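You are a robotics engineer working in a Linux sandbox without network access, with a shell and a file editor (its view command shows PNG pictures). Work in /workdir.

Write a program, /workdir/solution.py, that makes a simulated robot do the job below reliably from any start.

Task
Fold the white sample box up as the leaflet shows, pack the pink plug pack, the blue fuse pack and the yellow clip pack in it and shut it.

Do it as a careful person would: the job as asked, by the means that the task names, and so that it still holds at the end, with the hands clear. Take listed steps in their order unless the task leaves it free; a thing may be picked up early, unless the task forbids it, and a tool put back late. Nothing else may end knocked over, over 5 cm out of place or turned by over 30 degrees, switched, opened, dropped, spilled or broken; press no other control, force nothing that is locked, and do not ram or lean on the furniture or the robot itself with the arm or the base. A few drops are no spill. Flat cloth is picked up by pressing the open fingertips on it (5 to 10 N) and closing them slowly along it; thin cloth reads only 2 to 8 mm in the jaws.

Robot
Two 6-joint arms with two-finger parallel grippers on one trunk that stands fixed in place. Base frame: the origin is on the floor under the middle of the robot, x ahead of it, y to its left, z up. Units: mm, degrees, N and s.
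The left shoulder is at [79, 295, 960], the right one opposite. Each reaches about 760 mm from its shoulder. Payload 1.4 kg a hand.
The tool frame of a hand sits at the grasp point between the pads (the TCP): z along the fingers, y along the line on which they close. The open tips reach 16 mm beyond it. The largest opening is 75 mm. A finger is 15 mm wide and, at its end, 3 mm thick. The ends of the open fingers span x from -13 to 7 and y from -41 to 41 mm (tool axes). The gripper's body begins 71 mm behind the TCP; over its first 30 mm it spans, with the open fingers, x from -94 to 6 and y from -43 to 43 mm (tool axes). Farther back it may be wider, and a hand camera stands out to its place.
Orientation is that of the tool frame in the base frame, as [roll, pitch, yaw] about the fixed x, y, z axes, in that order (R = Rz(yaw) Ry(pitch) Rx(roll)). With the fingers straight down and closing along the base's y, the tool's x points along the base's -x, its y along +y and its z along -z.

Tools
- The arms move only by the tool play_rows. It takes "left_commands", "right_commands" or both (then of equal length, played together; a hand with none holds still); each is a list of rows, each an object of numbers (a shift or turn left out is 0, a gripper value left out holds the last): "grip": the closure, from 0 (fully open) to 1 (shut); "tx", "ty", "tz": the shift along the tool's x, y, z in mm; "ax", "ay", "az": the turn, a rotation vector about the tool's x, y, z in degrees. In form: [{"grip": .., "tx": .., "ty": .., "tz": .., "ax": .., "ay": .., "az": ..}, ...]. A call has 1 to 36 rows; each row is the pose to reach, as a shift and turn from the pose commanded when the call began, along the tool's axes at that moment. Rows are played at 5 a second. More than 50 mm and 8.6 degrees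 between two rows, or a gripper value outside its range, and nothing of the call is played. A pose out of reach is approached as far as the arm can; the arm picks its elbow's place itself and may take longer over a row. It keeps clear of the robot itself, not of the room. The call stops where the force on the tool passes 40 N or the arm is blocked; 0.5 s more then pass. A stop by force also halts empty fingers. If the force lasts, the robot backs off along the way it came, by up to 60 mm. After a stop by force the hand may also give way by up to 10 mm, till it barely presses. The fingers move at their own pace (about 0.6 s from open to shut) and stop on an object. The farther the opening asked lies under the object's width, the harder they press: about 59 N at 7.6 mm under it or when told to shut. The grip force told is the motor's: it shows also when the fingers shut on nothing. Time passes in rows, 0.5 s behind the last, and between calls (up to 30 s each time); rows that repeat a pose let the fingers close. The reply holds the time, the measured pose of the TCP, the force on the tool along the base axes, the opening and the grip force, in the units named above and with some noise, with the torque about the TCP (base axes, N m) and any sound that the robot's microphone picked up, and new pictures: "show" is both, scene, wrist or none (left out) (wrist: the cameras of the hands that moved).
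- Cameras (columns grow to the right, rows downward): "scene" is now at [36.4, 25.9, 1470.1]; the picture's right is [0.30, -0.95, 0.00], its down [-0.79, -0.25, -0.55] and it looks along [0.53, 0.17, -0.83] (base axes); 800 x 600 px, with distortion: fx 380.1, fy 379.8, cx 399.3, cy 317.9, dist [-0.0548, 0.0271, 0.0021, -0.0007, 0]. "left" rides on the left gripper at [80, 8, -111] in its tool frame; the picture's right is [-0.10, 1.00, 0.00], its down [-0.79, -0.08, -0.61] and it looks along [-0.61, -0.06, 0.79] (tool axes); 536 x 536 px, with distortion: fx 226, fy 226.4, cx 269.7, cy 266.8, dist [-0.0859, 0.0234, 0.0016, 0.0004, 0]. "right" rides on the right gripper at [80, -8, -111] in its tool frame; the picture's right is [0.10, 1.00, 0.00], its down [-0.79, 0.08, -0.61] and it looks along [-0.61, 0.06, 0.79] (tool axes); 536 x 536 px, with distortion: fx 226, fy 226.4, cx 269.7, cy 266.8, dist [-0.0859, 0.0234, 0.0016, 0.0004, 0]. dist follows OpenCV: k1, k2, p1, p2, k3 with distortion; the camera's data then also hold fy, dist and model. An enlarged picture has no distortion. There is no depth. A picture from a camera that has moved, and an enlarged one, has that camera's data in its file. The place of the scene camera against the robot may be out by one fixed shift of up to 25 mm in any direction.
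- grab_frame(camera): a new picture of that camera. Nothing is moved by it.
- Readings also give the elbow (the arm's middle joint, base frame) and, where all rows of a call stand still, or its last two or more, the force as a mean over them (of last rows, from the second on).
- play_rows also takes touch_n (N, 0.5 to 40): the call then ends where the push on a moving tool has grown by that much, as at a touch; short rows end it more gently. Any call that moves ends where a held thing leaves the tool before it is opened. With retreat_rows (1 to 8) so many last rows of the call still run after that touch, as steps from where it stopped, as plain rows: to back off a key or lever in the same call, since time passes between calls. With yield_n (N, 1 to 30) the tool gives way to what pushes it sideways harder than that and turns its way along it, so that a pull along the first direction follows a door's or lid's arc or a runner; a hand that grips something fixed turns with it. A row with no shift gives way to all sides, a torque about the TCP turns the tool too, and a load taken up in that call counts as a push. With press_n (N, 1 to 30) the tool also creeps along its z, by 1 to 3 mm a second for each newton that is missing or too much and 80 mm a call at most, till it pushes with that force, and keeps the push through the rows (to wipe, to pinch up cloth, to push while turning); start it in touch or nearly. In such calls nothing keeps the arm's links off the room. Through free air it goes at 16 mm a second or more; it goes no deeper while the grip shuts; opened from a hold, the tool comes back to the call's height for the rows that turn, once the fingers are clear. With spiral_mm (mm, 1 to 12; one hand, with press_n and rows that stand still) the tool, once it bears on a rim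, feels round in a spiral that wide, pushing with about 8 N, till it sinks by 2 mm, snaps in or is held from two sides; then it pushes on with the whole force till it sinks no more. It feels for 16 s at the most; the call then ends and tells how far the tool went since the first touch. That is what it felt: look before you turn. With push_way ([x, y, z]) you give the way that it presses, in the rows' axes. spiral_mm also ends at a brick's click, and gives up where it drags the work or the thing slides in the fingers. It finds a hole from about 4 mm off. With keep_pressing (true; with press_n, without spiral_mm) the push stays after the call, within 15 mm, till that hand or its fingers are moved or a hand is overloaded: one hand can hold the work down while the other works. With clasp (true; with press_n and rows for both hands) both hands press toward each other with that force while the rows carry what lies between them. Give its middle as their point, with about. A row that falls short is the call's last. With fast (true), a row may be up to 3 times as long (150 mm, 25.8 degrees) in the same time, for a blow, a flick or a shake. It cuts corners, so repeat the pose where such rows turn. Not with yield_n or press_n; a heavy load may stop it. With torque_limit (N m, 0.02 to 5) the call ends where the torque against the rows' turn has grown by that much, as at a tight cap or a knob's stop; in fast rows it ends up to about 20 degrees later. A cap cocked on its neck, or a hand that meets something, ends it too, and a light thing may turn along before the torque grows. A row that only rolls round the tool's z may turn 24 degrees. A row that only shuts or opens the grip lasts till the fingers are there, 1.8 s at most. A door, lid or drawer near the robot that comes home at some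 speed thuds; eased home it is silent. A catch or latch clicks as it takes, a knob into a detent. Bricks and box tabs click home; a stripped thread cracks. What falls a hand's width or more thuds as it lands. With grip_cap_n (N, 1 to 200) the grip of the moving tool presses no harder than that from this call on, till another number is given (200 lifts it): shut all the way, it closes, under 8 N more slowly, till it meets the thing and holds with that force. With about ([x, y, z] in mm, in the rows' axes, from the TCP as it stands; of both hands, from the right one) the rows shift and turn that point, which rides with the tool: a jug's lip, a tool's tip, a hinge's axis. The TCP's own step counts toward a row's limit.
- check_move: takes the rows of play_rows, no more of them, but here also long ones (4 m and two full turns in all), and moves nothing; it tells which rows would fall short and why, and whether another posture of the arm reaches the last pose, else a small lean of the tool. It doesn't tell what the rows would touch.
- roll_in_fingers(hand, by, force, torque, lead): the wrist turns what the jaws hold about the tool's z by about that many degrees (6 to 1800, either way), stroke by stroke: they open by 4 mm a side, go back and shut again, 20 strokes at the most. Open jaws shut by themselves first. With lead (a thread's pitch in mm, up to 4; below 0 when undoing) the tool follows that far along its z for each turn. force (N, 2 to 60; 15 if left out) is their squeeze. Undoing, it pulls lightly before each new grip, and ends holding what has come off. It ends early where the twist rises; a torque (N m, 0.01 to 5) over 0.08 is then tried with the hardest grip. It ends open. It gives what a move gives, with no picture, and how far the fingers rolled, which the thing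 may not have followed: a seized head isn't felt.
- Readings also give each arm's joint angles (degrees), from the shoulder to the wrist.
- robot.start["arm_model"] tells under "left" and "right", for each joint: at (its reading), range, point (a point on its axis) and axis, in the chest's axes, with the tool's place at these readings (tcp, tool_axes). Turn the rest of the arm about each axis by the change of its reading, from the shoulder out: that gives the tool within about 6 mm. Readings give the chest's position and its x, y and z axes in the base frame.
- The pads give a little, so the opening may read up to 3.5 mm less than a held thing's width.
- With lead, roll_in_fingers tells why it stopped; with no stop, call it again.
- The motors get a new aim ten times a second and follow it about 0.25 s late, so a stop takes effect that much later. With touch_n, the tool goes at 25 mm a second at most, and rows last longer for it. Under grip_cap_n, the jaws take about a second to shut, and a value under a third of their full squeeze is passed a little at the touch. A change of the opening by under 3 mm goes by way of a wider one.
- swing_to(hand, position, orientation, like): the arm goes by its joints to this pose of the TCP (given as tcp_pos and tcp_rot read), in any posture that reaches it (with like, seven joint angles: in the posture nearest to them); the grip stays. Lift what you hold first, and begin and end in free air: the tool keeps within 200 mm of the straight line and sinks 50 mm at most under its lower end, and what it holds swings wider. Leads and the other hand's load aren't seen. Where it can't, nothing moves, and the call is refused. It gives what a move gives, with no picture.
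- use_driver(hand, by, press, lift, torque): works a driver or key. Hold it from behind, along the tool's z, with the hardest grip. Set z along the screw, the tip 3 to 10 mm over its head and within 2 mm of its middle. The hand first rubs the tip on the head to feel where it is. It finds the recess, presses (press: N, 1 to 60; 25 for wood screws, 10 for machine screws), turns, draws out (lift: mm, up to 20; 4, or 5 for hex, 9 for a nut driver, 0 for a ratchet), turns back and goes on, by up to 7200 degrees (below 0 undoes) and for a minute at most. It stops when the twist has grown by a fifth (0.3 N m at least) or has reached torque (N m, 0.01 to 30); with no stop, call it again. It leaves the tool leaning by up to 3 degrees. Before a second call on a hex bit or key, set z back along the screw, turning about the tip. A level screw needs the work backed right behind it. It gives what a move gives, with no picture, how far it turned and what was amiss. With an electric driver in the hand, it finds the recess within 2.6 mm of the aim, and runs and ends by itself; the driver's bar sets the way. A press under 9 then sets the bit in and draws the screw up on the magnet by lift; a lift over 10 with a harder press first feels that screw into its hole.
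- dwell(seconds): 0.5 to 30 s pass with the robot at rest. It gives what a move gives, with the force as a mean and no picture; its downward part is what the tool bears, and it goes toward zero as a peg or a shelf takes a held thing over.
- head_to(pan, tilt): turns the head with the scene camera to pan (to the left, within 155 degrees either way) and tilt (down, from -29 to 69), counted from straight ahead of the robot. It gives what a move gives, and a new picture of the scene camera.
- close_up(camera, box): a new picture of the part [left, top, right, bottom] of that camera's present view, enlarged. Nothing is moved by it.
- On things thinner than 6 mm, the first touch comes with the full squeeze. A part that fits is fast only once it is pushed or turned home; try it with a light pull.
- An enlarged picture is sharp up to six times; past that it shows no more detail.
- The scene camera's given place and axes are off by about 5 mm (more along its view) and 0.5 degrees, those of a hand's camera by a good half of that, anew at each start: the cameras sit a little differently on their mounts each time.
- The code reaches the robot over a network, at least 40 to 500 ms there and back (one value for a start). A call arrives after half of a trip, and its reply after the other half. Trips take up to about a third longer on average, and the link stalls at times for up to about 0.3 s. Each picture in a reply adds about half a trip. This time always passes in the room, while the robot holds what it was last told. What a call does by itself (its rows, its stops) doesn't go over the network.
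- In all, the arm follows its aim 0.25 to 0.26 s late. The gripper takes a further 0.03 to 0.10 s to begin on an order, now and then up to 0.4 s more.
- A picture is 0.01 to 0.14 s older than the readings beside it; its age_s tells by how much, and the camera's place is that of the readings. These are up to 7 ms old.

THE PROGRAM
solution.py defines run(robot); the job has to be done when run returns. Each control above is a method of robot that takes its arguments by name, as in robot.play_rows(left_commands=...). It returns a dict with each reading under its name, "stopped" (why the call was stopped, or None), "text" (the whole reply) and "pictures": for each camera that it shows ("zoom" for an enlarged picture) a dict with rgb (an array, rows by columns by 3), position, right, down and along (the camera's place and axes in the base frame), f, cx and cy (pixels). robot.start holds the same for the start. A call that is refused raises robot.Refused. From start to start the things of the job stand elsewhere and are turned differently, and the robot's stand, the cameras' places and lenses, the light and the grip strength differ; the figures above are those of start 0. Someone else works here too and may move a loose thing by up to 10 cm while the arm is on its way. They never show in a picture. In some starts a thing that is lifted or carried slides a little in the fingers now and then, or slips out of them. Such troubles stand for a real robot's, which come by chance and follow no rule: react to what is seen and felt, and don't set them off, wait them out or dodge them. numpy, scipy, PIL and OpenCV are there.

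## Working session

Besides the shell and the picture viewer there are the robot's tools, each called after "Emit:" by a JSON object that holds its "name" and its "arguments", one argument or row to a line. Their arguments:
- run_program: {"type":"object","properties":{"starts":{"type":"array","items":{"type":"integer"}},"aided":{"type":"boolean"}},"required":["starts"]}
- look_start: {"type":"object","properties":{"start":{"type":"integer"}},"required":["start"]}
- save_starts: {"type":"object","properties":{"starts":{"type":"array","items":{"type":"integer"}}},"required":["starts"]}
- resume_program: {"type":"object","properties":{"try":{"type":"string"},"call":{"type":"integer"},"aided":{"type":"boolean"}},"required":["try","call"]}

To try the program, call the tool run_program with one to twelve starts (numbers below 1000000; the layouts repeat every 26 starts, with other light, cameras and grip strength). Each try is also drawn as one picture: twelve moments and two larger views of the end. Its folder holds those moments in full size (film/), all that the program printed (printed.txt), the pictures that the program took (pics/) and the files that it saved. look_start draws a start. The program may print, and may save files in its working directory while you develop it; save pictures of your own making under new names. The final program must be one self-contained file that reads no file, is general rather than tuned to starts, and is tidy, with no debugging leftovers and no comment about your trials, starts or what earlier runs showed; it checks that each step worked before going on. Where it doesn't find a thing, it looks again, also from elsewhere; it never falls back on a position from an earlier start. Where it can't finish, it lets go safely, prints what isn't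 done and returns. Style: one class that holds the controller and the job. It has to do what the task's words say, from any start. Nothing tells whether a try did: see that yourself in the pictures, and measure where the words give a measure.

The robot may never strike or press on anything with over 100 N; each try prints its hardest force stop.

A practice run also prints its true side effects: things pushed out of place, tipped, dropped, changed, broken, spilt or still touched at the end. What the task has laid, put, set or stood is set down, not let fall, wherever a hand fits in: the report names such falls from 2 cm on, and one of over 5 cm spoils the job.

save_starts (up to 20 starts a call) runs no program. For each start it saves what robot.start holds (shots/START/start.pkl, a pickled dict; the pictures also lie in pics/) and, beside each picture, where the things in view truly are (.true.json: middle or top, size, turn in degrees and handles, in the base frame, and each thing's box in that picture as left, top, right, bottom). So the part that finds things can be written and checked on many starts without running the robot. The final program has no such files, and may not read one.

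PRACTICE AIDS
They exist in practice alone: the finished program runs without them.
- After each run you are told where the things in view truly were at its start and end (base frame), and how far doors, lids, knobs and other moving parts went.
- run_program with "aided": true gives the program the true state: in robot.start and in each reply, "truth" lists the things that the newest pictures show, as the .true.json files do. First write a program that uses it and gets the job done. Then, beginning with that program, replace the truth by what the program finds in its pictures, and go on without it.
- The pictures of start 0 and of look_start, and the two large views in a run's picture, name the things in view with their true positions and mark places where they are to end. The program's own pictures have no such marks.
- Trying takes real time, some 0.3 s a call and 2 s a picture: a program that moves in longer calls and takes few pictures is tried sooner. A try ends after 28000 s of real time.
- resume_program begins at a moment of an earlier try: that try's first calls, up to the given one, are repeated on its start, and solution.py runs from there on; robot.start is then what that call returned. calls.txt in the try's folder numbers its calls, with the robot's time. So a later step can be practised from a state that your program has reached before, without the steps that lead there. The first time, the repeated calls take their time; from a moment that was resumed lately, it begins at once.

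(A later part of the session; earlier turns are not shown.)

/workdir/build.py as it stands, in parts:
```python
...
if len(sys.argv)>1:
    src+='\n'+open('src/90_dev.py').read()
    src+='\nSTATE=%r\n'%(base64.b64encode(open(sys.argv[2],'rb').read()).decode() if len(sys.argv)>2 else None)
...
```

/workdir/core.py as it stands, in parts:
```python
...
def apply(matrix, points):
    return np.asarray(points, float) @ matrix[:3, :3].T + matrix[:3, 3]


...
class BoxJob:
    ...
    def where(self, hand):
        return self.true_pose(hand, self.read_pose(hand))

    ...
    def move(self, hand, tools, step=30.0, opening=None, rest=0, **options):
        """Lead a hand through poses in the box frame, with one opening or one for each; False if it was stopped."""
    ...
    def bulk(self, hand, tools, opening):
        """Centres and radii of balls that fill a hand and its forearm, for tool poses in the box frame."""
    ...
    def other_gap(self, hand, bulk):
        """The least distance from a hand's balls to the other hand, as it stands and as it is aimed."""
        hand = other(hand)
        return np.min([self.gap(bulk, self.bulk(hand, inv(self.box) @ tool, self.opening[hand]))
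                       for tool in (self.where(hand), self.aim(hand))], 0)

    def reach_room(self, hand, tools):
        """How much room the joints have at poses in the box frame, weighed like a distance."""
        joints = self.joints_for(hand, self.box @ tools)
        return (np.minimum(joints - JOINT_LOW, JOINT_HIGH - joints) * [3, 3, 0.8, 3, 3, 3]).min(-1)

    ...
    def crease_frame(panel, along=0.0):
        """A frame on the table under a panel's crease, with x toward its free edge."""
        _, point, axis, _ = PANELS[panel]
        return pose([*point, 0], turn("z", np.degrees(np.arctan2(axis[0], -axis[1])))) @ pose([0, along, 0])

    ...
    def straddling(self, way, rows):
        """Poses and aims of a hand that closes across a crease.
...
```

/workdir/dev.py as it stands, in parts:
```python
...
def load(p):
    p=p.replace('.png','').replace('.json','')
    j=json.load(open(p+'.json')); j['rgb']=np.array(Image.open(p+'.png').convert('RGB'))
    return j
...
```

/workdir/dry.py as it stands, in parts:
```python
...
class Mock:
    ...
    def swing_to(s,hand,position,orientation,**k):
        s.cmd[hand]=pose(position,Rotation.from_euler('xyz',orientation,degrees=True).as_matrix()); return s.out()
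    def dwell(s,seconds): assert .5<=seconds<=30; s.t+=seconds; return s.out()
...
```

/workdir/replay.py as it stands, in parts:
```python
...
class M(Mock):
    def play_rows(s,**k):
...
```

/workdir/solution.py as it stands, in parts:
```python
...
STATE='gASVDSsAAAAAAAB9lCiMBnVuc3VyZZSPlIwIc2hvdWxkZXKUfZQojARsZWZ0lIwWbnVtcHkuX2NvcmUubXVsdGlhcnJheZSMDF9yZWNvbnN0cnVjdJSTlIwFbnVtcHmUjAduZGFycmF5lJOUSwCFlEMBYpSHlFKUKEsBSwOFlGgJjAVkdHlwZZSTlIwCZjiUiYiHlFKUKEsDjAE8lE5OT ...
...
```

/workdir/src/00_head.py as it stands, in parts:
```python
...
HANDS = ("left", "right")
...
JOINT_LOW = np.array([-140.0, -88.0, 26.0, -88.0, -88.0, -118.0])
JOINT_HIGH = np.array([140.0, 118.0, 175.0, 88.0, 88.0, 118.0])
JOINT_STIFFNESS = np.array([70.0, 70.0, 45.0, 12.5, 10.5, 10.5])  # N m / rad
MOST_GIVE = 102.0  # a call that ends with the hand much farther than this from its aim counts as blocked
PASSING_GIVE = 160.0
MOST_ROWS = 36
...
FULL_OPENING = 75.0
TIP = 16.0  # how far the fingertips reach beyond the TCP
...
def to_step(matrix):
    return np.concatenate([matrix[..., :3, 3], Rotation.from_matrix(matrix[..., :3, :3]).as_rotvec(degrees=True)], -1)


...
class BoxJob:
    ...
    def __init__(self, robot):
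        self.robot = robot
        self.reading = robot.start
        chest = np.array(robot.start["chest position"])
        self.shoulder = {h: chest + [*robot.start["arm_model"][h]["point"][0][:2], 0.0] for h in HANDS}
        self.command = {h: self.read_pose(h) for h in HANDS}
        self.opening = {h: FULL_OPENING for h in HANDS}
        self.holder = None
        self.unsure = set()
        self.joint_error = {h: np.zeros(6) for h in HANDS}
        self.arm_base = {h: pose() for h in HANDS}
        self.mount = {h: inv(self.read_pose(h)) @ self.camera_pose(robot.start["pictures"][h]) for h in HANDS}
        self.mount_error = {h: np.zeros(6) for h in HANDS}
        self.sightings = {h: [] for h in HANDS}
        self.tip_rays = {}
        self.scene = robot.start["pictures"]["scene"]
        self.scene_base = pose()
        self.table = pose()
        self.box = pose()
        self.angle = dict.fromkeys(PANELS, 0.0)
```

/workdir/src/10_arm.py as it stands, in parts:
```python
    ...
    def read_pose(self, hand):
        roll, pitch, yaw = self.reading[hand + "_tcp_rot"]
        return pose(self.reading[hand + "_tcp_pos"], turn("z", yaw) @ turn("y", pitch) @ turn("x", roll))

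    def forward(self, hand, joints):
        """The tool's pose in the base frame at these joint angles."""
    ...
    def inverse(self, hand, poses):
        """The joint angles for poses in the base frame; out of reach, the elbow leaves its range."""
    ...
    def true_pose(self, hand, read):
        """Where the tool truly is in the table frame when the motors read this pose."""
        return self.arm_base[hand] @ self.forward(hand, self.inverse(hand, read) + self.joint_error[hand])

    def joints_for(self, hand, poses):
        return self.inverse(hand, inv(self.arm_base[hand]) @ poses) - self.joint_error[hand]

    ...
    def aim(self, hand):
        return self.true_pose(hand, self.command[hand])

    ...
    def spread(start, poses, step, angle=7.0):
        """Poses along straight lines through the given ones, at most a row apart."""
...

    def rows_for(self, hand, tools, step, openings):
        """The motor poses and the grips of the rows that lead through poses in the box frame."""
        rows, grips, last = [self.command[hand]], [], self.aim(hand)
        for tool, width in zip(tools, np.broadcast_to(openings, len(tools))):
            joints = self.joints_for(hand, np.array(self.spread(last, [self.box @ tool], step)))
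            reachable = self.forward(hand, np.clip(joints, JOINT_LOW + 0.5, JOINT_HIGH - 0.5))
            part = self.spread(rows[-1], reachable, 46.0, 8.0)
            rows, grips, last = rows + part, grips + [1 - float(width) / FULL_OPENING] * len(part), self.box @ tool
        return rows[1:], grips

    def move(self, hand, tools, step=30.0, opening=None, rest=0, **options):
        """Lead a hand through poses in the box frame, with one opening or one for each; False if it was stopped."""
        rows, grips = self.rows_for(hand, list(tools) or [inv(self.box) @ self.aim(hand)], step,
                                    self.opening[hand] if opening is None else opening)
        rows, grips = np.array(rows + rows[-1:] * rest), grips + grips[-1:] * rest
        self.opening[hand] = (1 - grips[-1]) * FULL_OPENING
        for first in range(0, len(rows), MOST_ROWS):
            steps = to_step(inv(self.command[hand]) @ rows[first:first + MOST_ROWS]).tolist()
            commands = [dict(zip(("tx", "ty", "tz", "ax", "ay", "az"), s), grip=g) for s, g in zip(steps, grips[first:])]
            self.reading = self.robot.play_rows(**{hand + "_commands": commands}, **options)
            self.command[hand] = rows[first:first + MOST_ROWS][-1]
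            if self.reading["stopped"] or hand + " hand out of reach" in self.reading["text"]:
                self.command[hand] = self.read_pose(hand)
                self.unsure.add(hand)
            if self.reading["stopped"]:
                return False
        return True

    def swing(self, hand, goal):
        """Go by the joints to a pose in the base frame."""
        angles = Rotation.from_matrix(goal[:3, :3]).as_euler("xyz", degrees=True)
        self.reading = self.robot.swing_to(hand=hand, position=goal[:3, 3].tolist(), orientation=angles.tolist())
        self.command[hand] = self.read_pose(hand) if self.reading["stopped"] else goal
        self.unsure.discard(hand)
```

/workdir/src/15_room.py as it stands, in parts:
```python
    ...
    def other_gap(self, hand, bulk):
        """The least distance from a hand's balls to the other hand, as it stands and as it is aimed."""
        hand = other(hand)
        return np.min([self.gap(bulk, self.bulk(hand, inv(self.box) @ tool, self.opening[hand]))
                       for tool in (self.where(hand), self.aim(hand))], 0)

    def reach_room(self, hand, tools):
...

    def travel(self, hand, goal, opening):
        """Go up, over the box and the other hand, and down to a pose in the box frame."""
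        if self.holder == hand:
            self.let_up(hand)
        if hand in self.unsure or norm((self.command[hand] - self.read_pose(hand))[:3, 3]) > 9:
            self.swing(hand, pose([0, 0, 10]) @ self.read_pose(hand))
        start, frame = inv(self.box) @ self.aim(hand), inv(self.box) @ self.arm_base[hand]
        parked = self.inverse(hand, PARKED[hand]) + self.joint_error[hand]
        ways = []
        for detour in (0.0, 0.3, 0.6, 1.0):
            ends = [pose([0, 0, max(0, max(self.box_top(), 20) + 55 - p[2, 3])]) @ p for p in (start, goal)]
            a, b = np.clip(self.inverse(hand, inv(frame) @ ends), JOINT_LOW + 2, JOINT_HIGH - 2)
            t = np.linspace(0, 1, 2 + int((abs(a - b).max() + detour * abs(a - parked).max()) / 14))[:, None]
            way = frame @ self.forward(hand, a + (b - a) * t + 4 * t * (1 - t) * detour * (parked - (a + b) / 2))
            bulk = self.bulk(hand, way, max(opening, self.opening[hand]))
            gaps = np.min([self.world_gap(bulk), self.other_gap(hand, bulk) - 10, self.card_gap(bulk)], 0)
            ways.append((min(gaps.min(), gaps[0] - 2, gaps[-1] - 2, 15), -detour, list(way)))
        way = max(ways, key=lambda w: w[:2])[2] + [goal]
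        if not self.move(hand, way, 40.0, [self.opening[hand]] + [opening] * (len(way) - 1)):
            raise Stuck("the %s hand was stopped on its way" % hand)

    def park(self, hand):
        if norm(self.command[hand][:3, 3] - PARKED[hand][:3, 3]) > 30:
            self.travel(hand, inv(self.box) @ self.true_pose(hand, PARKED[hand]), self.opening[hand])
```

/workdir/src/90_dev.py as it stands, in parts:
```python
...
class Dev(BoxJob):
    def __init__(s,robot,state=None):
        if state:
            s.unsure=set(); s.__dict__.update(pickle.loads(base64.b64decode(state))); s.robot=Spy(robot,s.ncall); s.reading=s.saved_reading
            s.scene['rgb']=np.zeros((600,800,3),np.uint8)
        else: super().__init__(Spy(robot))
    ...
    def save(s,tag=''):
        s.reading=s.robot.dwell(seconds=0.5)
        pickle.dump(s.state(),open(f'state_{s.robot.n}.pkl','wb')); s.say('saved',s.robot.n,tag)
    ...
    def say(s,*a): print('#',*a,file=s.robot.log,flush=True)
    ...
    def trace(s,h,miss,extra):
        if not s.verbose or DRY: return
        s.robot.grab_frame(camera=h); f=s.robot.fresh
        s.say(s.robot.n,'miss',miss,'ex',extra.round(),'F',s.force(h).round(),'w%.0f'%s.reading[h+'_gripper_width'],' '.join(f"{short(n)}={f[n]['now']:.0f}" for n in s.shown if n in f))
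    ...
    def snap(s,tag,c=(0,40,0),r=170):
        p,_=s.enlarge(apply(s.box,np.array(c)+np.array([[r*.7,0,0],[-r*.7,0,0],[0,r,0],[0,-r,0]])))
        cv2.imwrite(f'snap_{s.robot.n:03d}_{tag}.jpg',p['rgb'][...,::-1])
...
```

Emit:
{"name": "resume_program", "arguments": {
  "try": "runs/060_start7",
  "call": 398,
  "aided": true
}}

```text
start 7: the program ran to its end; ended at 1085 s after 147 calls; force stops 2, the hardest at 40 N; side effects: sample box flap is still touched; picture: runs/065_start7/film.png
truly, at the start (base frame, mm): white sample box middle [458.0, 43.0, 751.0], turned -5.0 degrees; pink plug pack middle [357.0, -225.0, 759.0], turned -95.0 degrees; white sample box inside top [458.0, 44.0, 753.0], turned -5.0 degrees; blue fuse pack middle [452.0, -289.0, 759.0], turned 8.0 degrees; yellow clip pack middle [484.0, -187.0, 759.0], turned -68.0 degrees; blue trial plug middle [405.0, -365.0, 794.0], turned -90.0 degrees; white sample box left side middle [365.0, 50.0, 751.0], turned to -0.0 degrees (shut 90.0, open 0.0); white sample box left front ear middle [358.0, -35.0, 751.0], turned to -0.0 degrees (shut 90.0, open 0.0); red trial plug middle [405.0, -430.0, 794.0], turned -90.0 degrees; white sample box left back ear middle [372.0, 133.0, 751.0], turned to 0.0 degrees (shut 90.0, open 0.0); white sample box inner wall middle [447.0, -90.0, 751.0], turned to 0.0 degrees (shut 90.0, open 0.0); white twin adaptor middle [507.0, -400.0, 786.0], turned -90.0 degrees; white sample box front wall middle [451.0, -40.0, 751.0], turned to -0.0 degrees (shut 90.0, open 0.0); white sample box wall top middle [449.0, -65.0, 751.0], turned to -0.0 degrees (shut 90.0, open 0.0); white sample box back wall middle [465.0, 126.0, 751.0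], turned to -0.0 degrees (shut 90.0, open 0.0); white sample box left lid wing middle [389.0, 213.0, 751.0], turned to 0.0 degrees (shut 90.0, open 0.0)
truly, at the end (base frame, mm): white sample box middle [432.0, 51.0, 751.0], turned -5.0 degrees; pink plug pack middle [357.0, -225.0, 759.0], turned -95.0 degrees; blue fuse pack middle [452.0, -289.0, 759.0], turned 8.0 degrees; yellow clip pack middle [484.0, -187.0, 759.0], turned -68.0 degrees; white sample box lid flap middle [427.0, -7.0, 819.0], turned to 46.1 degrees (shut 90.0, open 0.0); white sample box wall top middle [427.0, -8.0, 795.0], turned to 89.1 degrees (shut 90.0, open 0.0); white sample box lid middle [433.0, 62.0, 811.0], turned to 77.7 degrees (shut 90.0, open 0.0); white sample box front wall middle [427.0, -11.0, 773.0], turned to 89.3 degrees (shut 90.0, open 0.0); white sample box inner wall middle [428.0, -4.0, 773.0], turned to 90.0 degrees (shut 90.0, open 0.0); white sample box left front ear middle [383.0, -4.0, 773.0], turned to 89.5 degrees (shut 90.0, open 0.0); white sample box left lid wing middle [367.0, 60.0, 797.0], turned to 93.2 degrees (shut 90.0, open 0.0); white sample box right lid wing middle [500.0, 49.0, 797.0], turned to 87.7 degrees (shut 90.0, open 0.0); white sample box left side middle [361.0, 57.0, 773.0], turned to 89.2 degrees (shut 90.0, open 0.0); white sample box back wall middle [438.0, 114.0, 773.0], turned to 85.1 degrees (shut 90.0, open 0.0); white sample box right side middle [504.0, 44.0, 773.0], turned to 89.2 degrees (shut 90.0, open 0.0); white sample box left back ear middle [390.0, 113.0, 773.0], turned to 89.1 degrees (shut 90.0, open 0.0)
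truly, parts that move: white sample box left side turns from 90 (shut) to 0 (open) degrees: -0 at the start, -0 to 89.2 on the way, 89.2 at the end; white sample box left front ear turns from 90 (shut) to 0 (open) degrees: -0 at the start, -0 to 89.9 on the way, 89.5 at the end; white sample box left back ear turns from 90 (shut) to 0 (open) degrees: 0 at the start, 0 to 89.2 on the way, 89.1 at the end; white sample box inner wall turns from 90 (shut) to 0 (open) degrees: 0 at the start, 0 to 90 on the way, 90 at the end; white sample box front wall turns from 90 (shut) to 0 (open) degrees: -0 at the start, -0 to 90.5 on the way, 89.3 at the end; white sample box wall top turns from 90 (shut) to 0 (open) degrees: -0 at the start, -0 to 90.9 on the way, 89.1 at the end; white sample box back wall turns from 90 (shut) to 0 (open) degrees: -0 at the start, -0.2 to 90.6 on the way, 85.1 at the end; white sample box left lid wing turns from 90 (shut) to 0 (open) degrees: 0 at the start, 0 to 156.7 on the way, 93.2 at the end
```

```bash
cd /workdir && W=150 ./lg | grep -v room; python3 - <<'E'
import pickle,numpy as np
np.set_printoptions(precision=2,suppress=True,linewidth=200)
D=pickle.load(open('runs/065_start7/fric.pkl','rb'))
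for h in ('left','right'):
    d=[x for x in D if x[0]==h]; n=np.array([x[1] for x in d]); s=np.sign([x[3]-x[2] for x in d]); e=np.array([x[4]-x[3] for x in d])
    for tag,m in (('big',n%5!=4),('small',n%5==4),('slow',(n%2==1)&(n%5!=4)),('rest',n%7==6)):
        o=[]
        for i in range(6):
            A=np.c_[np.ones(m.sum()),-s[m,i]]; c=np.linalg.lstsq(A,e[m,i],rcond=None)[0]; o.append((*c,(e[m,i]-A@c).std()))
        o=np.array(o); print(h,tag,'bias',o[:,0],'lag',o[:,1],'res',o[:,2])
E
```

```text
/workdir/runs/065_start7
# saved 492 
# 500 miss [ 0.6 -3.3 -0.4] ex [0. 0. 0.] F [ 3.  1. -1.] w0 back=-0 lid=-0 flap=86
# 502 miss [ 1.  -2.   3.3] ex [0. 0. 0.] F [ 2.  1. -0.] w0 back=-0 lid=-0 flap=86
# 504 miss [2.2 6.1 5.9] ex [0. 0. 0.] F [-3. -3. 10.] w9 lid=7 flap=86
# 505 LOOK [-27.6  10.6   0.3] front=90 rim=91 inner=90 lid=7 flap=86 FS=89 FFE=90 FBE=83 FW=88 NS=89 NFE=90 NBE=89 NW=93
# 517 miss [ 1.7 -1.3  2.6] ex [0. 0. 0.] F [-1.  3.  1.] w0 back=91 lid=55 flap=86
# 519 miss [ 0.9 -7.7 -8.5] ex [0. 0. 0.] F [1. 2. 5.] w0 back=91 lid=58 flap=79
# saved 520 
# 522 miss [-1.7 -1.   7.5] ex [0. 0. 0.] F [ 2.  1. -1.] w0 back=91 lid=62 flap=78
# 524 miss [-1.1  0.2 10.5] ex [0. 0. 0.] F [-0. -0. -1.] w0 back=91 lid=63 flap=78
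# 526 miss [-0.2  0.4  5.6] ex [0. 0. 0.] F [ 1. -1. -1.] w0 back=91 lid=63 flap=87
# 528 miss [-0.2 -0.9  7.5] ex [0. 0. 0.] F [-1. -2. -2.] w0 back=91 lid=63 flap=96
# 530 miss [ -0.2  -1.5 -12. ] ex [0. 0. 0.] F [-0.  2.  5.] w0 back=90 lid=65 flap=94
# 532 miss [-3.2 -1.6  8.6] ex [0. 0. 0.] F [1. 1. 0.] w0 back=91 lid=70 flap=68
# 534 miss [ 1.4 -4.  -0.7] ex [0. 0. 0.] F [0. 1. 5.] w0 back=91 lid=83 flap=47
# 536 miss [ 1.7 -5.7 -1.7] ex [0. 0. 0.] F [ 1.  3. 10.] w0 back=91 lid=88 flap=3
# saved 537 
# 540 miss [ 0.4 -1.9 -3.1] ex [0. 0. 0.] F [-3.  1.  0.] w0 back=91 lid=86 flap=26
# 542 miss [ 0.6 -1.9  3.8] ex [0. 0. 0.] F [-0.  1. -0.] w0 back=90 lid=82 flap=29
# 544 miss [3.5 1.2 4.7] ex [0. 0. 0.] F [-1. -0. -1.] w0 back=85 lid=78 flap=46
left big bias [ 0.02 -0.03  0.03  0.1  -0.07  0.06] lag [0.15 0.27 0.29 0.26 0.29 0.29] res [0.19 0.27 0.27 0.27 0.14 0.21]
left small bias [-0.06  0.07  0.04 -0.07 -0.01  0.03] lag [0.28 0.2  0.34 0.11 0.34 0.26] res [0.26 0.11 0.15 0.1  0.16 0.25]
left slow bias [-0.02 -0.    0.05  0.05 -0.11  0.01] lag [0.15 0.21 0.34 0.24 0.3  0.31] res [0.17 0.23 0.25 0.23 0.14 0.14]
left rest bias [ 0.04 -0.12  0.14  0.07  0.08  0.05] lag [0.2  0.15 0.3  0.22 0.38 0.21] res [0.18 0.13 0.11 0.24 0.12 0.14]
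right big bias [-0.01  0.88 -0.18 -0.38  0.11  0.18] lag [0.14 0.43 0.26 0.2  0.32 0.26] res [0.22 0.31 0.47 0.25 0.18 0.22]
right small bias [ 0.07  1.   -0.21 -0.41  0.14  0.11] lag [0.08 0.57 0.16 0.24 0.29 0.15] res [0.16 0.27 0.34 0.29 0.07 0.12]
right slow bias [ 0.01  0.86 -0.12 -0.4   0.04  0.14] lag [0.16 0.46 0.28 0.21 0.28 0.36] res [0.22 0.33 0.48 0.29 0.14 0.16]
right rest bias [-0.02  1.06 -0.35 -0.28  0.08  0.18] lag [0.09 0.52 0.18 0.33 0.27 0.29] res [0.2  0.34 0.26 0.26 0.06 0.1 ]
```

```bash
cd /workdir; cat > exp/e41.py <<'E'

def run(robot):
    j=Dev(robot,STATE); z=np.zeros(3)
    def go(way,rows,**k):
        rows=np.array(rows,float); tools,aims=j.straddling(way,rows[:,:6]); h=way[0]
        j.say(h,'room',j.reach_room(h,aims).min().round(),'gap',j.other_gap(h,j.bulk(h,aims,0)).min().round())
        for t,a,r in zip(tools,aims,rows):
            j.move(h,[a],10.,r[3],5*int(r[7]),**k); j.trace(h,apply(t,(0,0,16))-apply(inv(j.box)@j.where(h),(0,0,16)),z)
    j.shown=['back','lid','flap']
    R=('right',j.crease_frame('front'),1,8)
    L=('left',j.crease_frame('back'),-1,0)
    go(R,[(14,50,-55,0,0,0,9,0),(14,72,-55,0,0,0,3,0),(-7,72,-55,0,1,0,9,0),(-11,72,-55,0,3.5,0,9,0)])
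    go(L,[(-80,74,-30,0,0,2.5,19,0),(-80,66,-26,0,0,3,19,0)])
    go(R,[(20,78,-55,0,0,0,9,0)])
    go(L,[(-86,55,-26,0,0,3.5,19,0),(-88,47,-26,0,1,8,19,1)]); j.save(); j.snap('b',(0,0,30),110)
    go(L,[(-88,50,-26,0,0,0,19,0),(-88,62,-26,0,0,0,19,1),(-80,100,-26,0,0,0,19,1)]); j.robot.dwell(seconds=30); j.trace('left',z,z); j.snap('c',(0,0,30),110)
E
./b e41 065 520 room
```

```text
# right room 45.0 gap 20.0
# left room 37.0 gap 29.0
# right room 46.0 gap 71.0
# left room 37.0 gap 69.0
# left room 33.0 gap 54.0
dry ok 0s
```

Emit:
{"name": "resume_program", "arguments": {
  "try": "runs/065_start7",
  "call": 520,
  "aided": true
}}

```text
start 7: the program ran to its end; ended at 1118 s after 29 calls; force stops 0; side effects: sample box lid is still touched; picture: runs/066_start7/film.png
truly, at the start (base frame, mm): white sample box middle [458.0, 43.0, 751.0], turned -5.0 degrees; pink plug pack middle [357.0, -225.0, 759.0], turned -95.0 degrees; white sample box inside top [458.0, 44.0, 753.0], turned -5.0 degrees; blue fuse pack middle [452.0, -289.0, 759.0], turned 8.0 degrees; yellow clip pack middle [484.0, -187.0, 759.0], turned -68.0 degrees; blue trial plug middle [405.0, -365.0, 794.0], turned -90.0 degrees; white sample box left side middle [365.0, 50.0, 751.0], turned to -0.0 degrees (shut 90.0, open 0.0); white sample box left front ear middle [358.0, -35.0, 751.0], turned to -0.0 degrees (shut 90.0, open 0.0); red trial plug middle [405.0, -430.0, 794.0], turned -90.0 degrees; white sample box left back ear middle [372.0, 133.0, 751.0], turned to 0.0 degrees (shut 90.0, open 0.0); white sample box inner wall middle [447.0, -90.0, 751.0], turned to 0.0 degrees (shut 90.0, open 0.0); white twin adaptor middle [507.0, -400.0, 786.0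], turned -90.0 degrees; white sample box front wall middle [451.0, -40.0, 751.0], turned to -0.0 degrees (shut 90.0, open 0.0); white sample box wall top middle [449.0, -65.0, 751.0], turned to -0.0 degrees (shut 90.0, open 0.0); white sample box back wall middle [465.0, 126.0, 751.0], turned to -0.0 degrees (shut 90.0, open 0.0); white sample box left lid wing middle [389.0, 213.0, 751.0], turned to 0.0 degrees (shut 90.0, open 0.0)
truly, at the end (base frame, mm): white sample box middle [431.0, 47.0, 751.0], turned -5.0 degrees; pink plug pack middle [357.0, -225.0, 759.0], turned -95.0 degrees; blue fuse pack middle [452.0, -289.0, 759.0], turned 8.0 degrees; yellow clip pack middle [484.0, -187.0, 759.0], turned -68.0 degrees; white sample box lid flap middle [427.0, 2.0, 851.0], turned to 41.0 degrees (shut 90.0, open 0.0); white sample box lid middle [433.0, 66.0, 824.0], turned to 65.8 degrees (shut 90.0, open 0.0); white sample box wall top middle [426.0, -11.0, 795.0], turned to 89.0 degrees (shut 90.0, open 0.0); white sample box front wall middle [426.0, -15.0, 773.0], turned to 89.3 degrees (shut 90.0, open 0.0); white sample box inner wall middle [426.0, -7.0, 773.0], turned to 90.0 degrees (shut 90.0, open 0.0); white sample box left front ear middle [382.0, -7.0, 773.0], turned to 89.5 degrees (shut 90.0, open 0.0); white sample box left lid wing middle [366.0, 62.0, 812.0], turned to 93.2 degrees (shut 90.0, open 0.0); white sample box right lid wing middle [500.0, 50.0, 812.0], turned to 87.7 degrees (shut 90.0, open 0.0); white sample box back wall middle [437.0, 111.0, 773.0], turned to 82.3 degrees (shut 90.0, open 0.0); white sample box right side middle [503.0, 40.0, 773.0], turned to 89.1 degrees (shut 90.0, open 0.0); white sample box left side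 middle [360.0, 54.0, 773.0], turned to 89.1 degrees (shut 90.0, open 0.0); white sample box right back ear middle [484.0, 101.0, 773.0], turned to 88.9 degrees (shut 90.0, open 0.0)
truly, parts that move: white sample box left side turns from 90 (shut) to 0 (open) degrees: -0 at the start, -0 to 89.2 on the way, 89.1 at the end; white sample box left front ear turns from 90 (shut) to 0 (open) degrees: -0 at the start, -0 to 89.5 on the way, 89.5 at the end; white sample box left back ear turns from 90 (shut) to 0 (open) degrees: 0 at the start, 0 to 88.9 on the way, 88.9 at the end; white sample box inner wall turns from 90 (shut) to 0 (open) degrees: 0 at the start, 0 to 90 on the way, 90 at the end; white sample box front wall turns from 90 (shut) to 0 (open) degrees: -0 at the start, -0 to 90.5 on the way, 89.3 at the end; white sample box wall top turns from 90 (shut) to 0 (open) degrees: -0 at the start, -0 to 90.9 on the way, 89 at the end; white sample box back wall turns from 90 (shut) to 0 (open) degrees: -0 at the start, -0.2 to 90.6 on the way, 82.3 at the end; white sample box left lid wing turns from 90 (shut) to 0 (open) degrees: 0 at the start, 0 to 93.2 on the way, 93.2 at the end
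```

```bash
cd /workdir && W=150 ./lg | grep -v room; python3 - <<'E'
from PIL import Image
import glob
a=sorted(glob.glob('runs/065_start7/pics/*left.png'))[-8:]; b=sorted(glob.glob('runs/066_start7/pics/*.png'))
print([x.split('/')[-1] for x in a],[x.split('/')[-1] for x in b])
fs=[f for f in b if 'right' in f][:5]+[f for f in b if 'left' in f][:1]
o=Image.new('RGB',(1500,1000))
for i,f in enumerate(fs): o.paste(Image.open(f).resize((500,500)),(i%3*500,i//3*500))
o.save('pics/m.jpg')
E
```

```text
/workdir/runs/066_start7
# 522 miss [-1.5 -0.8  7.4] ex [0. 0. 0.] F [ 2.  0. -1.] w0 back=91 lid=62 flap=78
# 524 miss [-1.9 -1.1 10.7] ex [0. 0. 0.] F [ 1. -1. -1.] w0 back=91 lid=63 flap=78
# 526 miss [-0.6  3.5 11.1] ex [0. 0. 0.] F [ 1. -1. -1.] w0 back=91 lid=63 flap=90
# 528 miss [ 0.1  1.5 12.1] ex [0. 0. 0.] F [ 2. -1. -2.] w0 back=91 lid=62 flap=102
# 530 miss [ 0.1 -2.1 -9.4] ex [0. 0. 0.] F [2. 2. 6.] w0 back=91 lid=62 flap=102
# 532 miss [  0.   -2.  -15.4] ex [0. 0. 0.] F [-1.  3.  7.] w0 back=91 lid=64 flap=100
# 534 miss [-2.1 -0.4  8.1] ex [0. 0. 0.] F [1. 1. 0.] w0 back=90 lid=72 flap=68
# 536 miss [ 1.1 -5.7 -0. ] ex [0. 0. 0.] F [-4.  3.  4.] w0 back=91 lid=83 flap=45
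# 538 miss [ 1.5 -7.9 -1.8] ex [0. 0. 0.] F [-0.  3. 11.] w0 back=91 lid=88 flap=3
# saved 539 
# 542 miss [-0.2 -4.6 -2.8] ex [0. 0. 0.] F [ 0. -0.  0.] w0 back=90 lid=86 flap=23
# 544 miss [ 0.2 -2.3  4.8] ex [0. 0. 0.] F [-0.  1.  0.] w0 back=90 lid=83 flap=29
# 546 miss [1.1 0.6 5.7] ex [0. 0. 0.] F [-0.  0. -0.] w0 back=83 lid=67 flap=41
# 548 miss [0. 0. 0.] ex [0. 0. 0.] F [-0.  0. -0.] w0 back=82 lid=66 flap=41
['583_left.png', '585_left.png', '596_left.png', '600_left.png', '602_left.png', '606_left.png', '608_left.png', '610_left.png'] ['589_right.png', '591_right.png', '593_right.png', '595_right.png', '597_left.png', '599_left.png', '601_right.png', '603_left.png', '605_left.png', '607_zoom.png', '609_left.png', '611_left.png', '613_left.png', '616_left.png', '617_zoom.png']
```

View /workdir/pics/m.jpg

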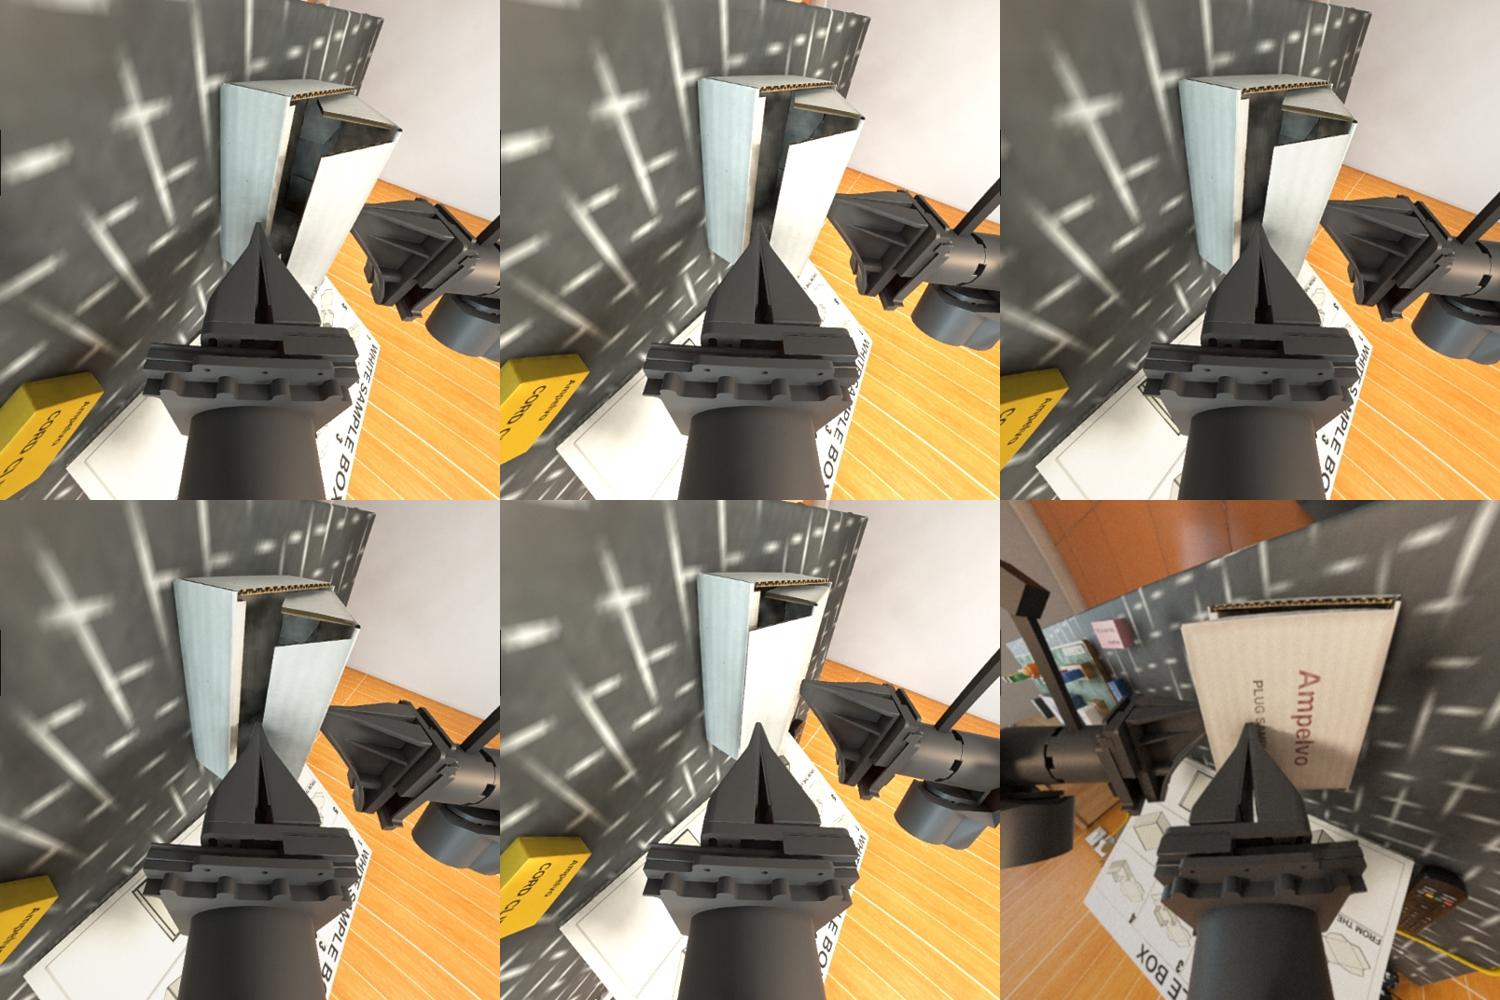

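```bash
cd /workdir && python3 - <<'E'
import pickle,numpy as np
from core import *
np.set_printoptions(precision=2,suppress=True,linewidth=200)
D=pickle.load(open('runs/065_start7/fric.pkl','rb'))
for h in ('left','right'):
    d=[x for x in D if x[0]==h]; dq=np.array([x[3]-x[2] for x in d]); s=np.sign(dq); e=np.array([x[4]-x[3] for x in d]); q=np.radians([x[3] for x in d]); n=np.array([x[1] for x in d])
    up=q[:,1]; fo=up+q[:,2]-np.radians(13.76); wr=q[:,1:4].sum(1)
    g4=150*np.sin(wr); g3=g4+252*1.6*np.sin(fo); g2=g3+264*2.6*np.sin(up)
    G=[0*g2,g2/g2.mean(),g3/g3.mean(),g4/100,np.sin(q[:,4]),np.sin(q[:,5])]
    v=dq/np.where(n%2,7,3)[:,None]
    for i in range(6):
        o=[]
        for A in (np.c_[1+0*g2,-s[:,i]],np.c_[G[i],-s[:,i]],np.c_[1+0*g2,-s[:,i],G[i]],np.c_[1+0*g2,-s[:,i],v[:,i]],np.c_[1+0*g2,-s[:,i],v]):
            c=np.linalg.lstsq(A,e[:,i],rcond=None)[0]; o.append('%s %.2f'%(c[:3],(e[:,i]-A@c).std()))
        print(h,i,'std %.2f'%e[:,i].std(),*o,sep=' | ')
    print(np.sort(e[s[:,1]>0,1]),np.sort(e[s[:,1]<0,1]),np.sort(e[s[:,2]>0,2]),np.sort(e[s[:,2]<0,2]),sep='\n')
E
```

```text
left | 0 | std 0.28 | [0.   0.18] 0.22 | [0.   0.18] 0.22 | [0.   0.18 0.  ] 0.22 | [ 0.    0.16 -0.01] 0.22 | [-0.    0.16 -0.01] 0.21
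left | 1 | std 0.36 | [-0.01  0.25] 0.25 | [-0.    0.25] 0.25 | [-0.08  0.26  0.07] 0.25 | [ 0.    0.21 -0.02] 0.25 | [0.   0.18 0.  ] 0.23
left | 2 | std 0.39 | [0.03 0.3 ] 0.25 | [0.02 0.29] 0.25 | [ 0.3   0.3  -0.28] 0.25 | [0.04 0.38 0.05] 0.25 | [ 0.05  0.38 -0.  ] 0.24
left | 3 | std 0.36 | [0.08 0.25] 0.26 | [0.19 0.24] 0.26 | [0.07 0.24 0.09] 0.26 | [ 0.07  0.14 -0.07] 0.24 | [ 0.07  0.19 -0.01] 0.22
left | 4 | std 0.33 | [-0.06  0.3 ] 0.14 | [-0.15  0.29] 0.14 | [ 0.02  0.29 -0.19] 0.14 | [-0.06  0.31  0.  ] 0.14 | [-0.06  0.32 -0.02] 0.14
left | 5 | std 0.36 | [0.06 0.29] 0.22 | [0.12 0.29] 0.22 | [0.05 0.29 0.03] 0.22 | [ 0.06  0.28 -0.  ] 0.22 | [ 0.06  0.29 -0.01] 0.22
[-0.82 -0.71 -0.5  -0.48 -0.47 -0.45 -0.43 -0.42 -0.35 -0.26 -0.22 -0.22 -0.21 -0.21 -0.09 -0.06 -0.06 -0.04  0.03  0.04  0.1   0.13]
[-0.25 -0.06 -0.05 -0.01  0.01  0.03  0.07  0.13  0.13  0.21  0.21  0.23  0.23  0.24  0.31  0.37  0.42  0.44  0.45  0.48  0.51  0.68  0.85]
[-0.98 -0.58 -0.56 -0.49 -0.47 -0.46 -0.45 -0.45 -0.43 -0.34 -0.32 -0.28 -0.23 -0.18 -0.18 -0.16 -0.13 -0.05 -0.03 -0.02 -0.01  0.04  0.05  0.26]
[-0.11 -0.02  0.01  0.01  0.05  0.14  0.16  0.29  0.29  0.3   0.31  0.39  0.39  0.46  0.53  0.54  0.57  0.57  0.58  0.62  0.66]
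right | 0 | std 0.25 | [-0.    0.14] 0.21 | [0.   0.14] 0.21 | [-0.    0.14  0.  ] 0.21 | [-0.    0.14 -0.  ] 0.21 | [-0.01  0.12  0.01] 0.19
right | 1 | std 0.55 | [0.9  0.46] 0.31 | [0.9  0.45] 0.27 | [-0.12  0.45  1.02] 0.26 | [0.89 0.55 0.07] 0.30 | [ 0.91  0.57 -0.04] 0.27
right | 2 | std 0.51 | [-0.19  0.24] 0.45 | [-0.18  0.24] 0.45 | [-1.75  0.22  1.57] 0.43 | [-0.19  0.24  0.  ] 0.45 | [-0.19  0.25  0.07] 0.39
right | 3 | std 0.33 | [-0.39  0.2 ] 0.26 | [-0.72  0.22] 0.29 | [-0.36  0.21 -0.16] 0.25 | [-0.39  0.22  0.01] 0.26 | [-0.37  0.22 -0.01] 0.24
right | 4 | std 0.35 | [0.12 0.32] 0.16 | [-0.13  0.31] 0.16 | [0.12 0.32 0.06] 0.16 | [ 0.11  0.25 -0.04] 0.15 | [ 0.12  0.25 -0.02] 0.15
right | 5 | std 0.32 | [0.16 0.24] 0.21 | [-0.42  0.21] 0.21 | [ 0.09  0.22 -0.19] 0.21 | [0.16 0.26 0.02] 0.21 | [0.16 0.27 0.01] 0.20
[0.05 0.06 0.09 0.09 0.17 0.25 0.29 0.35 0.36 0.36 0.38 0.41 0.41 0.41 0.41 0.46 0.51 0.64 0.69 0.73 0.85 0.88 0.92 0.92]
[0.68 0.91 1.05 1.08 1.11 1.17 1.2  1.2  1.25 1.26 1.26 1.27 1.29 1.32 1.37 1.58 1.71 1.77 1.93 2.02 2.07]
[-1.33 -1.16 -0.88 -0.86 -0.73 -0.58 -0.58 -0.46 -0.43 -0.42 -0.4  -0.34 -0.31 -0.28 -0.26 -0.19 -0.16 -0.16 -0.16  0.    0.08  0.2 ]
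[-1.07 -0.9  -0.64 -0.47 -0.4  -0.37 -0.28 -0.1   0.02  0.04  0.12  0.16  0.21  0.22  0.25  0.26  0.3   0.52  0.52  0.62  0.69  0.74  0.82]
```

```bash
cd /workdir && python3 - <<'E'
import re
def sub(f,a,b):
    s=open(f).read(); assert s.count(a)==1,(f,a,s.count(a)); open(f,'w').write(s.replace(a,b))
sub('src/00_head.py','MOST_GIVE =','JOINT_LAG = np.array([0.16, 0.32, 0.28, 0.24, 0.3, 0.27])  # by which friction keeps a joint short of its aim\nMOST_GIVE =')
sub('src/00_head.py','        self.opening =','''        self.aimed = {h: self.inverse(h, self.command[h]) for h in HANDS}
        self.lead = {h: np.zeros(6) for h in HANDS}
        self.sag = {h: np.zeros(6) for h in HANDS}
        self.opening =''')
f='src/10_arm.py'
sub(f,'return self.true_pose(hand, self.command[hand])','return self.arm_base[hand] @ self.forward(hand, self.aimed[hand] + self.joint_error[hand])')
s=open(f).read(); i=s.index('    def rows_for')
s=s[:i]+'''    def rows_for(self, hand, tools, step, openings):
        """The motor poses and grips of the rows that lead through poses in the box frame.

        The motors are asked for a little more than the aim, against sag and friction; the last aim and lead are
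        returned too.
        """
        rows, grips, last, aimed, lead = [self.command[hand]], [], self.aim(hand), self.aimed[hand], self.lead[hand]
        for tool, width in zip(self.box @ np.array(tools), np.broadcast_to(openings, len(tools))):
            for joints in self.joints_for(hand, np.array(self.spread(last, [tool], step))):
                change = np.clip(joints, JOINT_LOW + 0.5, JOINT_HIGH - 0.5) - aimed
                aimed = aimed + change
                lead = lead + (JOINT_LAG * np.sign(change) - self.sag[hand] - lead) * (1 - np.exp(-abs(change)))
                rows += self.spread(rows[-1], [self.forward(hand, aimed + lead)], 47.0, 8.1)
            grips, last = grips + [1 - float(width) / FULL_OPENING] * (len(rows) - 1 - len(grips)), tool
        return rows[1:], grips, aimed, lead

    def move(self, hand, tools, step=30.0, opening=None, rest=0, **options):
        """Lead a hand through poses in the box frame, with one opening or one for each; False if it was stopped."""
        rows, grips, aimed, lead = self.rows_for(hand, list(tools) or [inv(self.box) @ self.aim(hand)], step,
                                                 self.opening[hand] if opening is None else opening)
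        rows, grips = np.array(rows + rows[-1:] * rest), grips + grips[-1:] * rest
        self.opening[hand] = (1 - grips[-1]) * FULL_OPENING
        for first in range(0, len(rows), MOST_ROWS):
            steps = to_step(inv(self.command[hand]) @ rows[first:first + MOST_ROWS]).tolist()
            commands = [dict(zip(("tx", "ty", "tz", "ax", "ay", "az"), s), grip=g) for s, g in zip(steps, grips[first:])]
            self.reading = self.robot.play_rows(**{hand + "_commands": commands}, **options)
            self.command[hand], self.aimed[hand], self.lead[hand] = rows[first:first + MOST_ROWS][-1], aimed, lead
            if self.reading["stopped"] or hand + " hand out of reach" in self.reading["text"]:
                self.commanded(hand, self.read_pose(hand))
                self.unsure.add(hand)
            if self.reading["stopped"]:
                return False
        return True

    def commanded(self, hand, command):
        self.command[hand], self.lead[hand] = command, -self.sag[hand]
        self.aimed[hand] = self.inverse(hand, command) + self.sag[hand]

    def swing(self, hand, goal):
        """Go by the joints to a pose in the base frame."""
        angles = Rotation.from_matrix(goal[:3, :3]).as_euler("xyz", degrees=True)
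        self.reading = self.robot.swing_to(hand=hand, position=goal[:3, 3].tolist(), orientation=angles.tolist())
        self.commanded(hand, self.read_pose(hand) if self.reading["stopped"] else goal)
        self.unsure.discard(hand)

    def tip(self, hand):
        """Where the middle between a hand's fingertips is in the box frame."""
        return apply(inv(self.box) @ self.where(hand), (0, 0, TIP))

    def settle(self, hand, within):
        """In free air, learn how the arm sags, and make up for what the fingertips are still off their aim."""
        for attempt in range(5):
            short = np.clip(self.aimed[hand] - self.inverse(hand, self.read_pose(hand)), -1, 1)
            self.sag[hand] = self.sag[hand] - 0.25 * short * (attempt == 0)
            if norm(apply(inv(self.box) @ self.aim(hand), (0, 0, TIP)) - self.tip(hand)) < within:
                return
            self.lead[hand] = self.lead[hand] + 0.8 * short
            self.move(hand, [])
'''
open(f,'w').write(s)
f='src/15_room.py'
sub(f,'def travel(self, hand, goal, opening):','def travel(self, hand, goal, opening, within=2.5):')
sub(f,'norm((self.command[hand] - self.read_pose(hand))[:3, 3]) > 9','norm((self.aim(hand) - self.where(hand))[:3, 3]) > 12')
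sub(f,'on its way" % hand)\n','on its way" % hand)\n        self.settle(hand, within)\n')
sub(f,'self.opening[hand])\n\n' if False else 'PARKED[hand]), self.opening[hand])','PARKED[hand]), self.opening[hand], np.inf)')
sub('src/90_dev.py',"            s.scene['rgb']","""            if 'sag' not in s.__dict__:
                s.sag={'left':np.zeros(6),'right':np.array([0,1,-.1,-.38,.1,.16])}; s.aimed={}; s.lead={}
                for h in HANDS: s.commanded(h,s.command[h])
            s.scene['rgb']""")
E
cat > exp/e41.py <<'E'

def run(robot):
    j=Dev(robot,STATE); z=np.zeros(3)
    def go(way,rows,**k):
        rows=np.array(rows,float); tools,aims=j.straddling(way,rows[:,:6]); h=way[0]
        j.say(h,'room',j.reach_room(h,aims).min().round(),'gap',j.other_gap(h,j.bulk(h,aims,0)).min().round())
        for t,a,r in zip(tools,aims,rows):
            j.move(h,[a],10.,r[3],5*int(r[7]),**k)
            if r[6]<5: j.settle(h,r[6])
            j.trace(h,apply(t,(0,0,16))-apply(inv(j.box)@j.where(h),(0,0,16)),z)
    j.shown=['back','lid','flap']
    R=('right',j.crease_frame('front'),1,8)
    L=('left',j.crease_frame('back'),-1,0)
    go(R,[(14,50,-55,0,0,0,9,0),(14,74,-55,0,0,0,2,0),(-11,74,-55,0,1,0,9,0),(-18,74,-55,0,3,0,9,0)])
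    go(L,[(-80,74,-30,0,0,2.5,19,0),(-80,66,-26,0,0,3,19,0)])
    go(R,[(20,78,-55,0,0,0,9,0)])
    go(L,[(-86,55,-26,0,0,3.5,19,0),(-88,47,-26,0,1,8,19,1)]); j.save(); j.snap('b',(0,0,30),110)
    go(L,[(-88,50,-26,0,0,0,19,0),(-88,62,-26,0,0,0,19,1),(-80,100,-26,0,0,0,19,1)]); j.robot.dwell(seconds=30); j.trace('left',z,z); j.snap('c',(0,0,30),110)
E
./b e41 065 520 room
```

```text
# right room 45.0 gap 15.0
# left room 37.0 gap 24.0
# right room 46.0 gap 71.0
# left room 37.0 gap 68.0
# left room 33.0 gap 54.0
dry ok 0s
```

Emit:
{"name": "resume_program", "arguments": {
  "try": "runs/065_start7",
  "call": 520,
  "aided": true
}}

```text
start 7: the program ran to its end; ended at 1120 s after 31 calls; force stops 0; side effects: sample box lid is still touched; picture: runs/067_start7/film.png
truly, at the start (base frame, mm): white sample box middle [458.0, 43.0, 751.0], turned -5.0 degrees; pink plug pack middle [357.0, -225.0, 759.0], turned -95.0 degrees; white sample box inside top [458.0, 44.0, 753.0], turned -5.0 degrees; blue fuse pack middle [452.0, -289.0, 759.0], turned 8.0 degrees; yellow clip pack middle [484.0, -187.0, 759.0], turned -68.0 degrees; blue trial plug middle [405.0, -365.0, 794.0], turned -90.0 degrees; white sample box left side middle [365.0, 50.0, 751.0], turned to -0.0 degrees (shut 90.0, open 0.0); white sample box left front ear middle [358.0, -35.0, 751.0], turned to -0.0 degrees (shut 90.0, open 0.0); red trial plug middle [405.0, -430.0, 794.0], turned -90.0 degrees; white sample box left back ear middle [372.0, 133.0, 751.0], turned to 0.0 degrees (shut 90.0, open 0.0); white sample box inner wall middle [447.0, -90.0, 751.0], turned to 0.0 degrees (shut 90.0, open 0.0); white twin adaptor middle [507.0, -400.0, 786.0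], turned -90.0 degrees; white sample box front wall middle [451.0, -40.0, 751.0], turned to -0.0 degrees (shut 90.0, open 0.0); white sample box wall top middle [449.0, -65.0, 751.0], turned to -0.0 degrees (shut 90.0, open 0.0); white sample box back wall middle [465.0, 126.0, 751.0], turned to -0.0 degrees (shut 90.0, open 0.0); white sample box left lid wing middle [389.0, 213.0, 751.0], turned to 0.0 degrees (shut 90.0, open 0.0)
truly, at the end (base frame, mm): white sample box middle [432.0, 54.0, 751.0], turned -5.0 degrees; pink plug pack middle [357.0, -225.0, 759.0], turned -95.0 degrees; blue fuse pack middle [452.0, -289.0, 759.0], turned 8.0 degrees; yellow clip pack middle [484.0, -187.0, 759.0], turned -68.0 degrees; white sample box lid flap middle [429.0, 15.0, 840.0], turned to 86.0 degrees (shut 90.0, open 0.0); white sample box lid middle [434.0, 73.0, 824.0], turned to 65.9 degrees (shut 90.0, open 0.0); white sample box wall top middle [427.0, -4.0, 795.0], turned to 89.1 degrees (shut 90.0, open 0.0); white sample box front wall middle [427.0, -8.0, 773.0], turned to 89.3 degrees (shut 90.0, open 0.0); white sample box inner wall middle [427.0, -1.0, 773.0], turned to 90.0 degrees (shut 90.0, open 0.0); white sample box left lid wing middle [367.0, 68.0, 812.0], turned to 92.9 degrees (shut 90.0, open 0.0); white sample box right lid wing middle [500.0, 57.0, 812.0], turned to 87.7 degrees (shut 90.0, open 0.0); white sample box left front ear middle [382.0, 0.0, 773.0], turned to 89.5 degrees (shut 90.0, open 0.0); white sample box right side middle [504.0, 48.0, 773.0], turned to 89.4 degrees (shut 90.0, open 0.0); white sample box left side middle [361.0, 60.0, 773.0], turned to 89.4 degrees (shut 90.0, open 0.0); white sample box back wall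 middle [438.0, 118.0, 773.0], turned to 82.3 degrees (shut 90.0, open 0.0); white sample box right back ear middle [485.0, 108.0, 773.0], turned to 88.9 degrees (shut 90.0, open 0.0)
truly, parts that move: white sample box left side turns from 90 (shut) to 0 (open) degrees: -0 at the start, -0 to 89.5 on the way, 89.4 at the end; white sample box left front ear turns from 90 (shut) to 0 (open) degrees: -0 at the start, -0 to 89.5 on the way, 89.5 at the end; white sample box left back ear turns from 90 (shut) to 0 (open) degrees: 0 at the start, 0 to 90.1 on the way, 88.9 at the end; white sample box inner wall turns from 90 (shut) to 0 (open) degrees: 0 at the start, 0 to 90 on the way, 90 at the end; white sample box front wall turns from 90 (shut) to 0 (open) degrees: -0 at the start, -0 to 89.3 on the way, 89.3 at the end; white sample box wall top turns from 90 (shut) to 0 (open) degrees: -0 at the start, -0 to 89.1 on the way, 89.1 at the end; white sample box back wall turns from 90 (shut) to 0 (open) degrees: -0 at the start, -0 to 90.6 on the way, 82.3 at the end; white sample box left lid wing turns from 90 (shut) to 0 (open) degrees: 0 at the start, 0 to 93.2 on the way, 92.9 at the end
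```

```bash
cd /workdir; W=150 ./lg | grep -v room; ./wm 2 - 'snap*.jpg'
```

```text
/workdir/runs/067_start7
# 522 miss [-1.  -1.7  1.7] ex [0. 0. 0.] F [ 1. -1.  0.] w0 back=91 lid=63 flap=78
# 526 miss [ 0.3  0.  -1.9] ex [0. 0. 0.] F [ 2.  1. -1.] w0 back=91 lid=63 flap=78
# 528 miss [-0.1  0.6 -2.7] ex [0. 0. 0.] F [-3. -2.  1.] w0 back=90 lid=63 flap=98
# 530 miss [-0.6 -1.7 -2.3] ex [0. 0. 0.] F [-2. -3.  0.] w0 back=90 lid=63 flap=128
# 532 miss [-0.3 -7.2  1.1] ex [0. 0. 0.] F [-3.  3.  4.] w0 back=85 lid=76 flap=105
# 534 miss [ 2.6 -4.4 10. ] ex [0. 0. 0.] F [-1.  0.  0.] w0 back=89 lid=85 flap=94
# 536 miss [-0.8  0.2  0.6] ex [0. 0. 0.] F [-0.  0. -0.] w0 back=89 lid=85 flap=94
# 538 miss [ 2.8 -7.8 10.1] ex [0. 0. 0.] F [3. 1. 2.] w0 back=91 lid=92 flap=89
# 540 miss [ 3.5 -9.8  4.8] ex [0. 0. 0.] F [-0.  4. 11.] w0 back=91 lid=93 flap=88
# saved 541 
# 544 miss [ 1.2 -0.5  1.6] ex [0. 0. 0.] F [1. 0. 1.] w0 back=88 lid=92 flap=88
# 546 miss [0.6 0.  1.2] ex [0. 0. 0.] F [ 0. -0. -0.] w0 back=86 lid=86 flap=91
# 548 miss [0.8 0.7 0.7] ex [0. 0. 0.] F [-0.  0. -0.] w0 back=82 lid=66 flap=86
# 550 miss [0. 0. 0.] ex [0. 0. 0.] F [-0.  0. -0.] w0 back=82 lid=66 flap=86
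```

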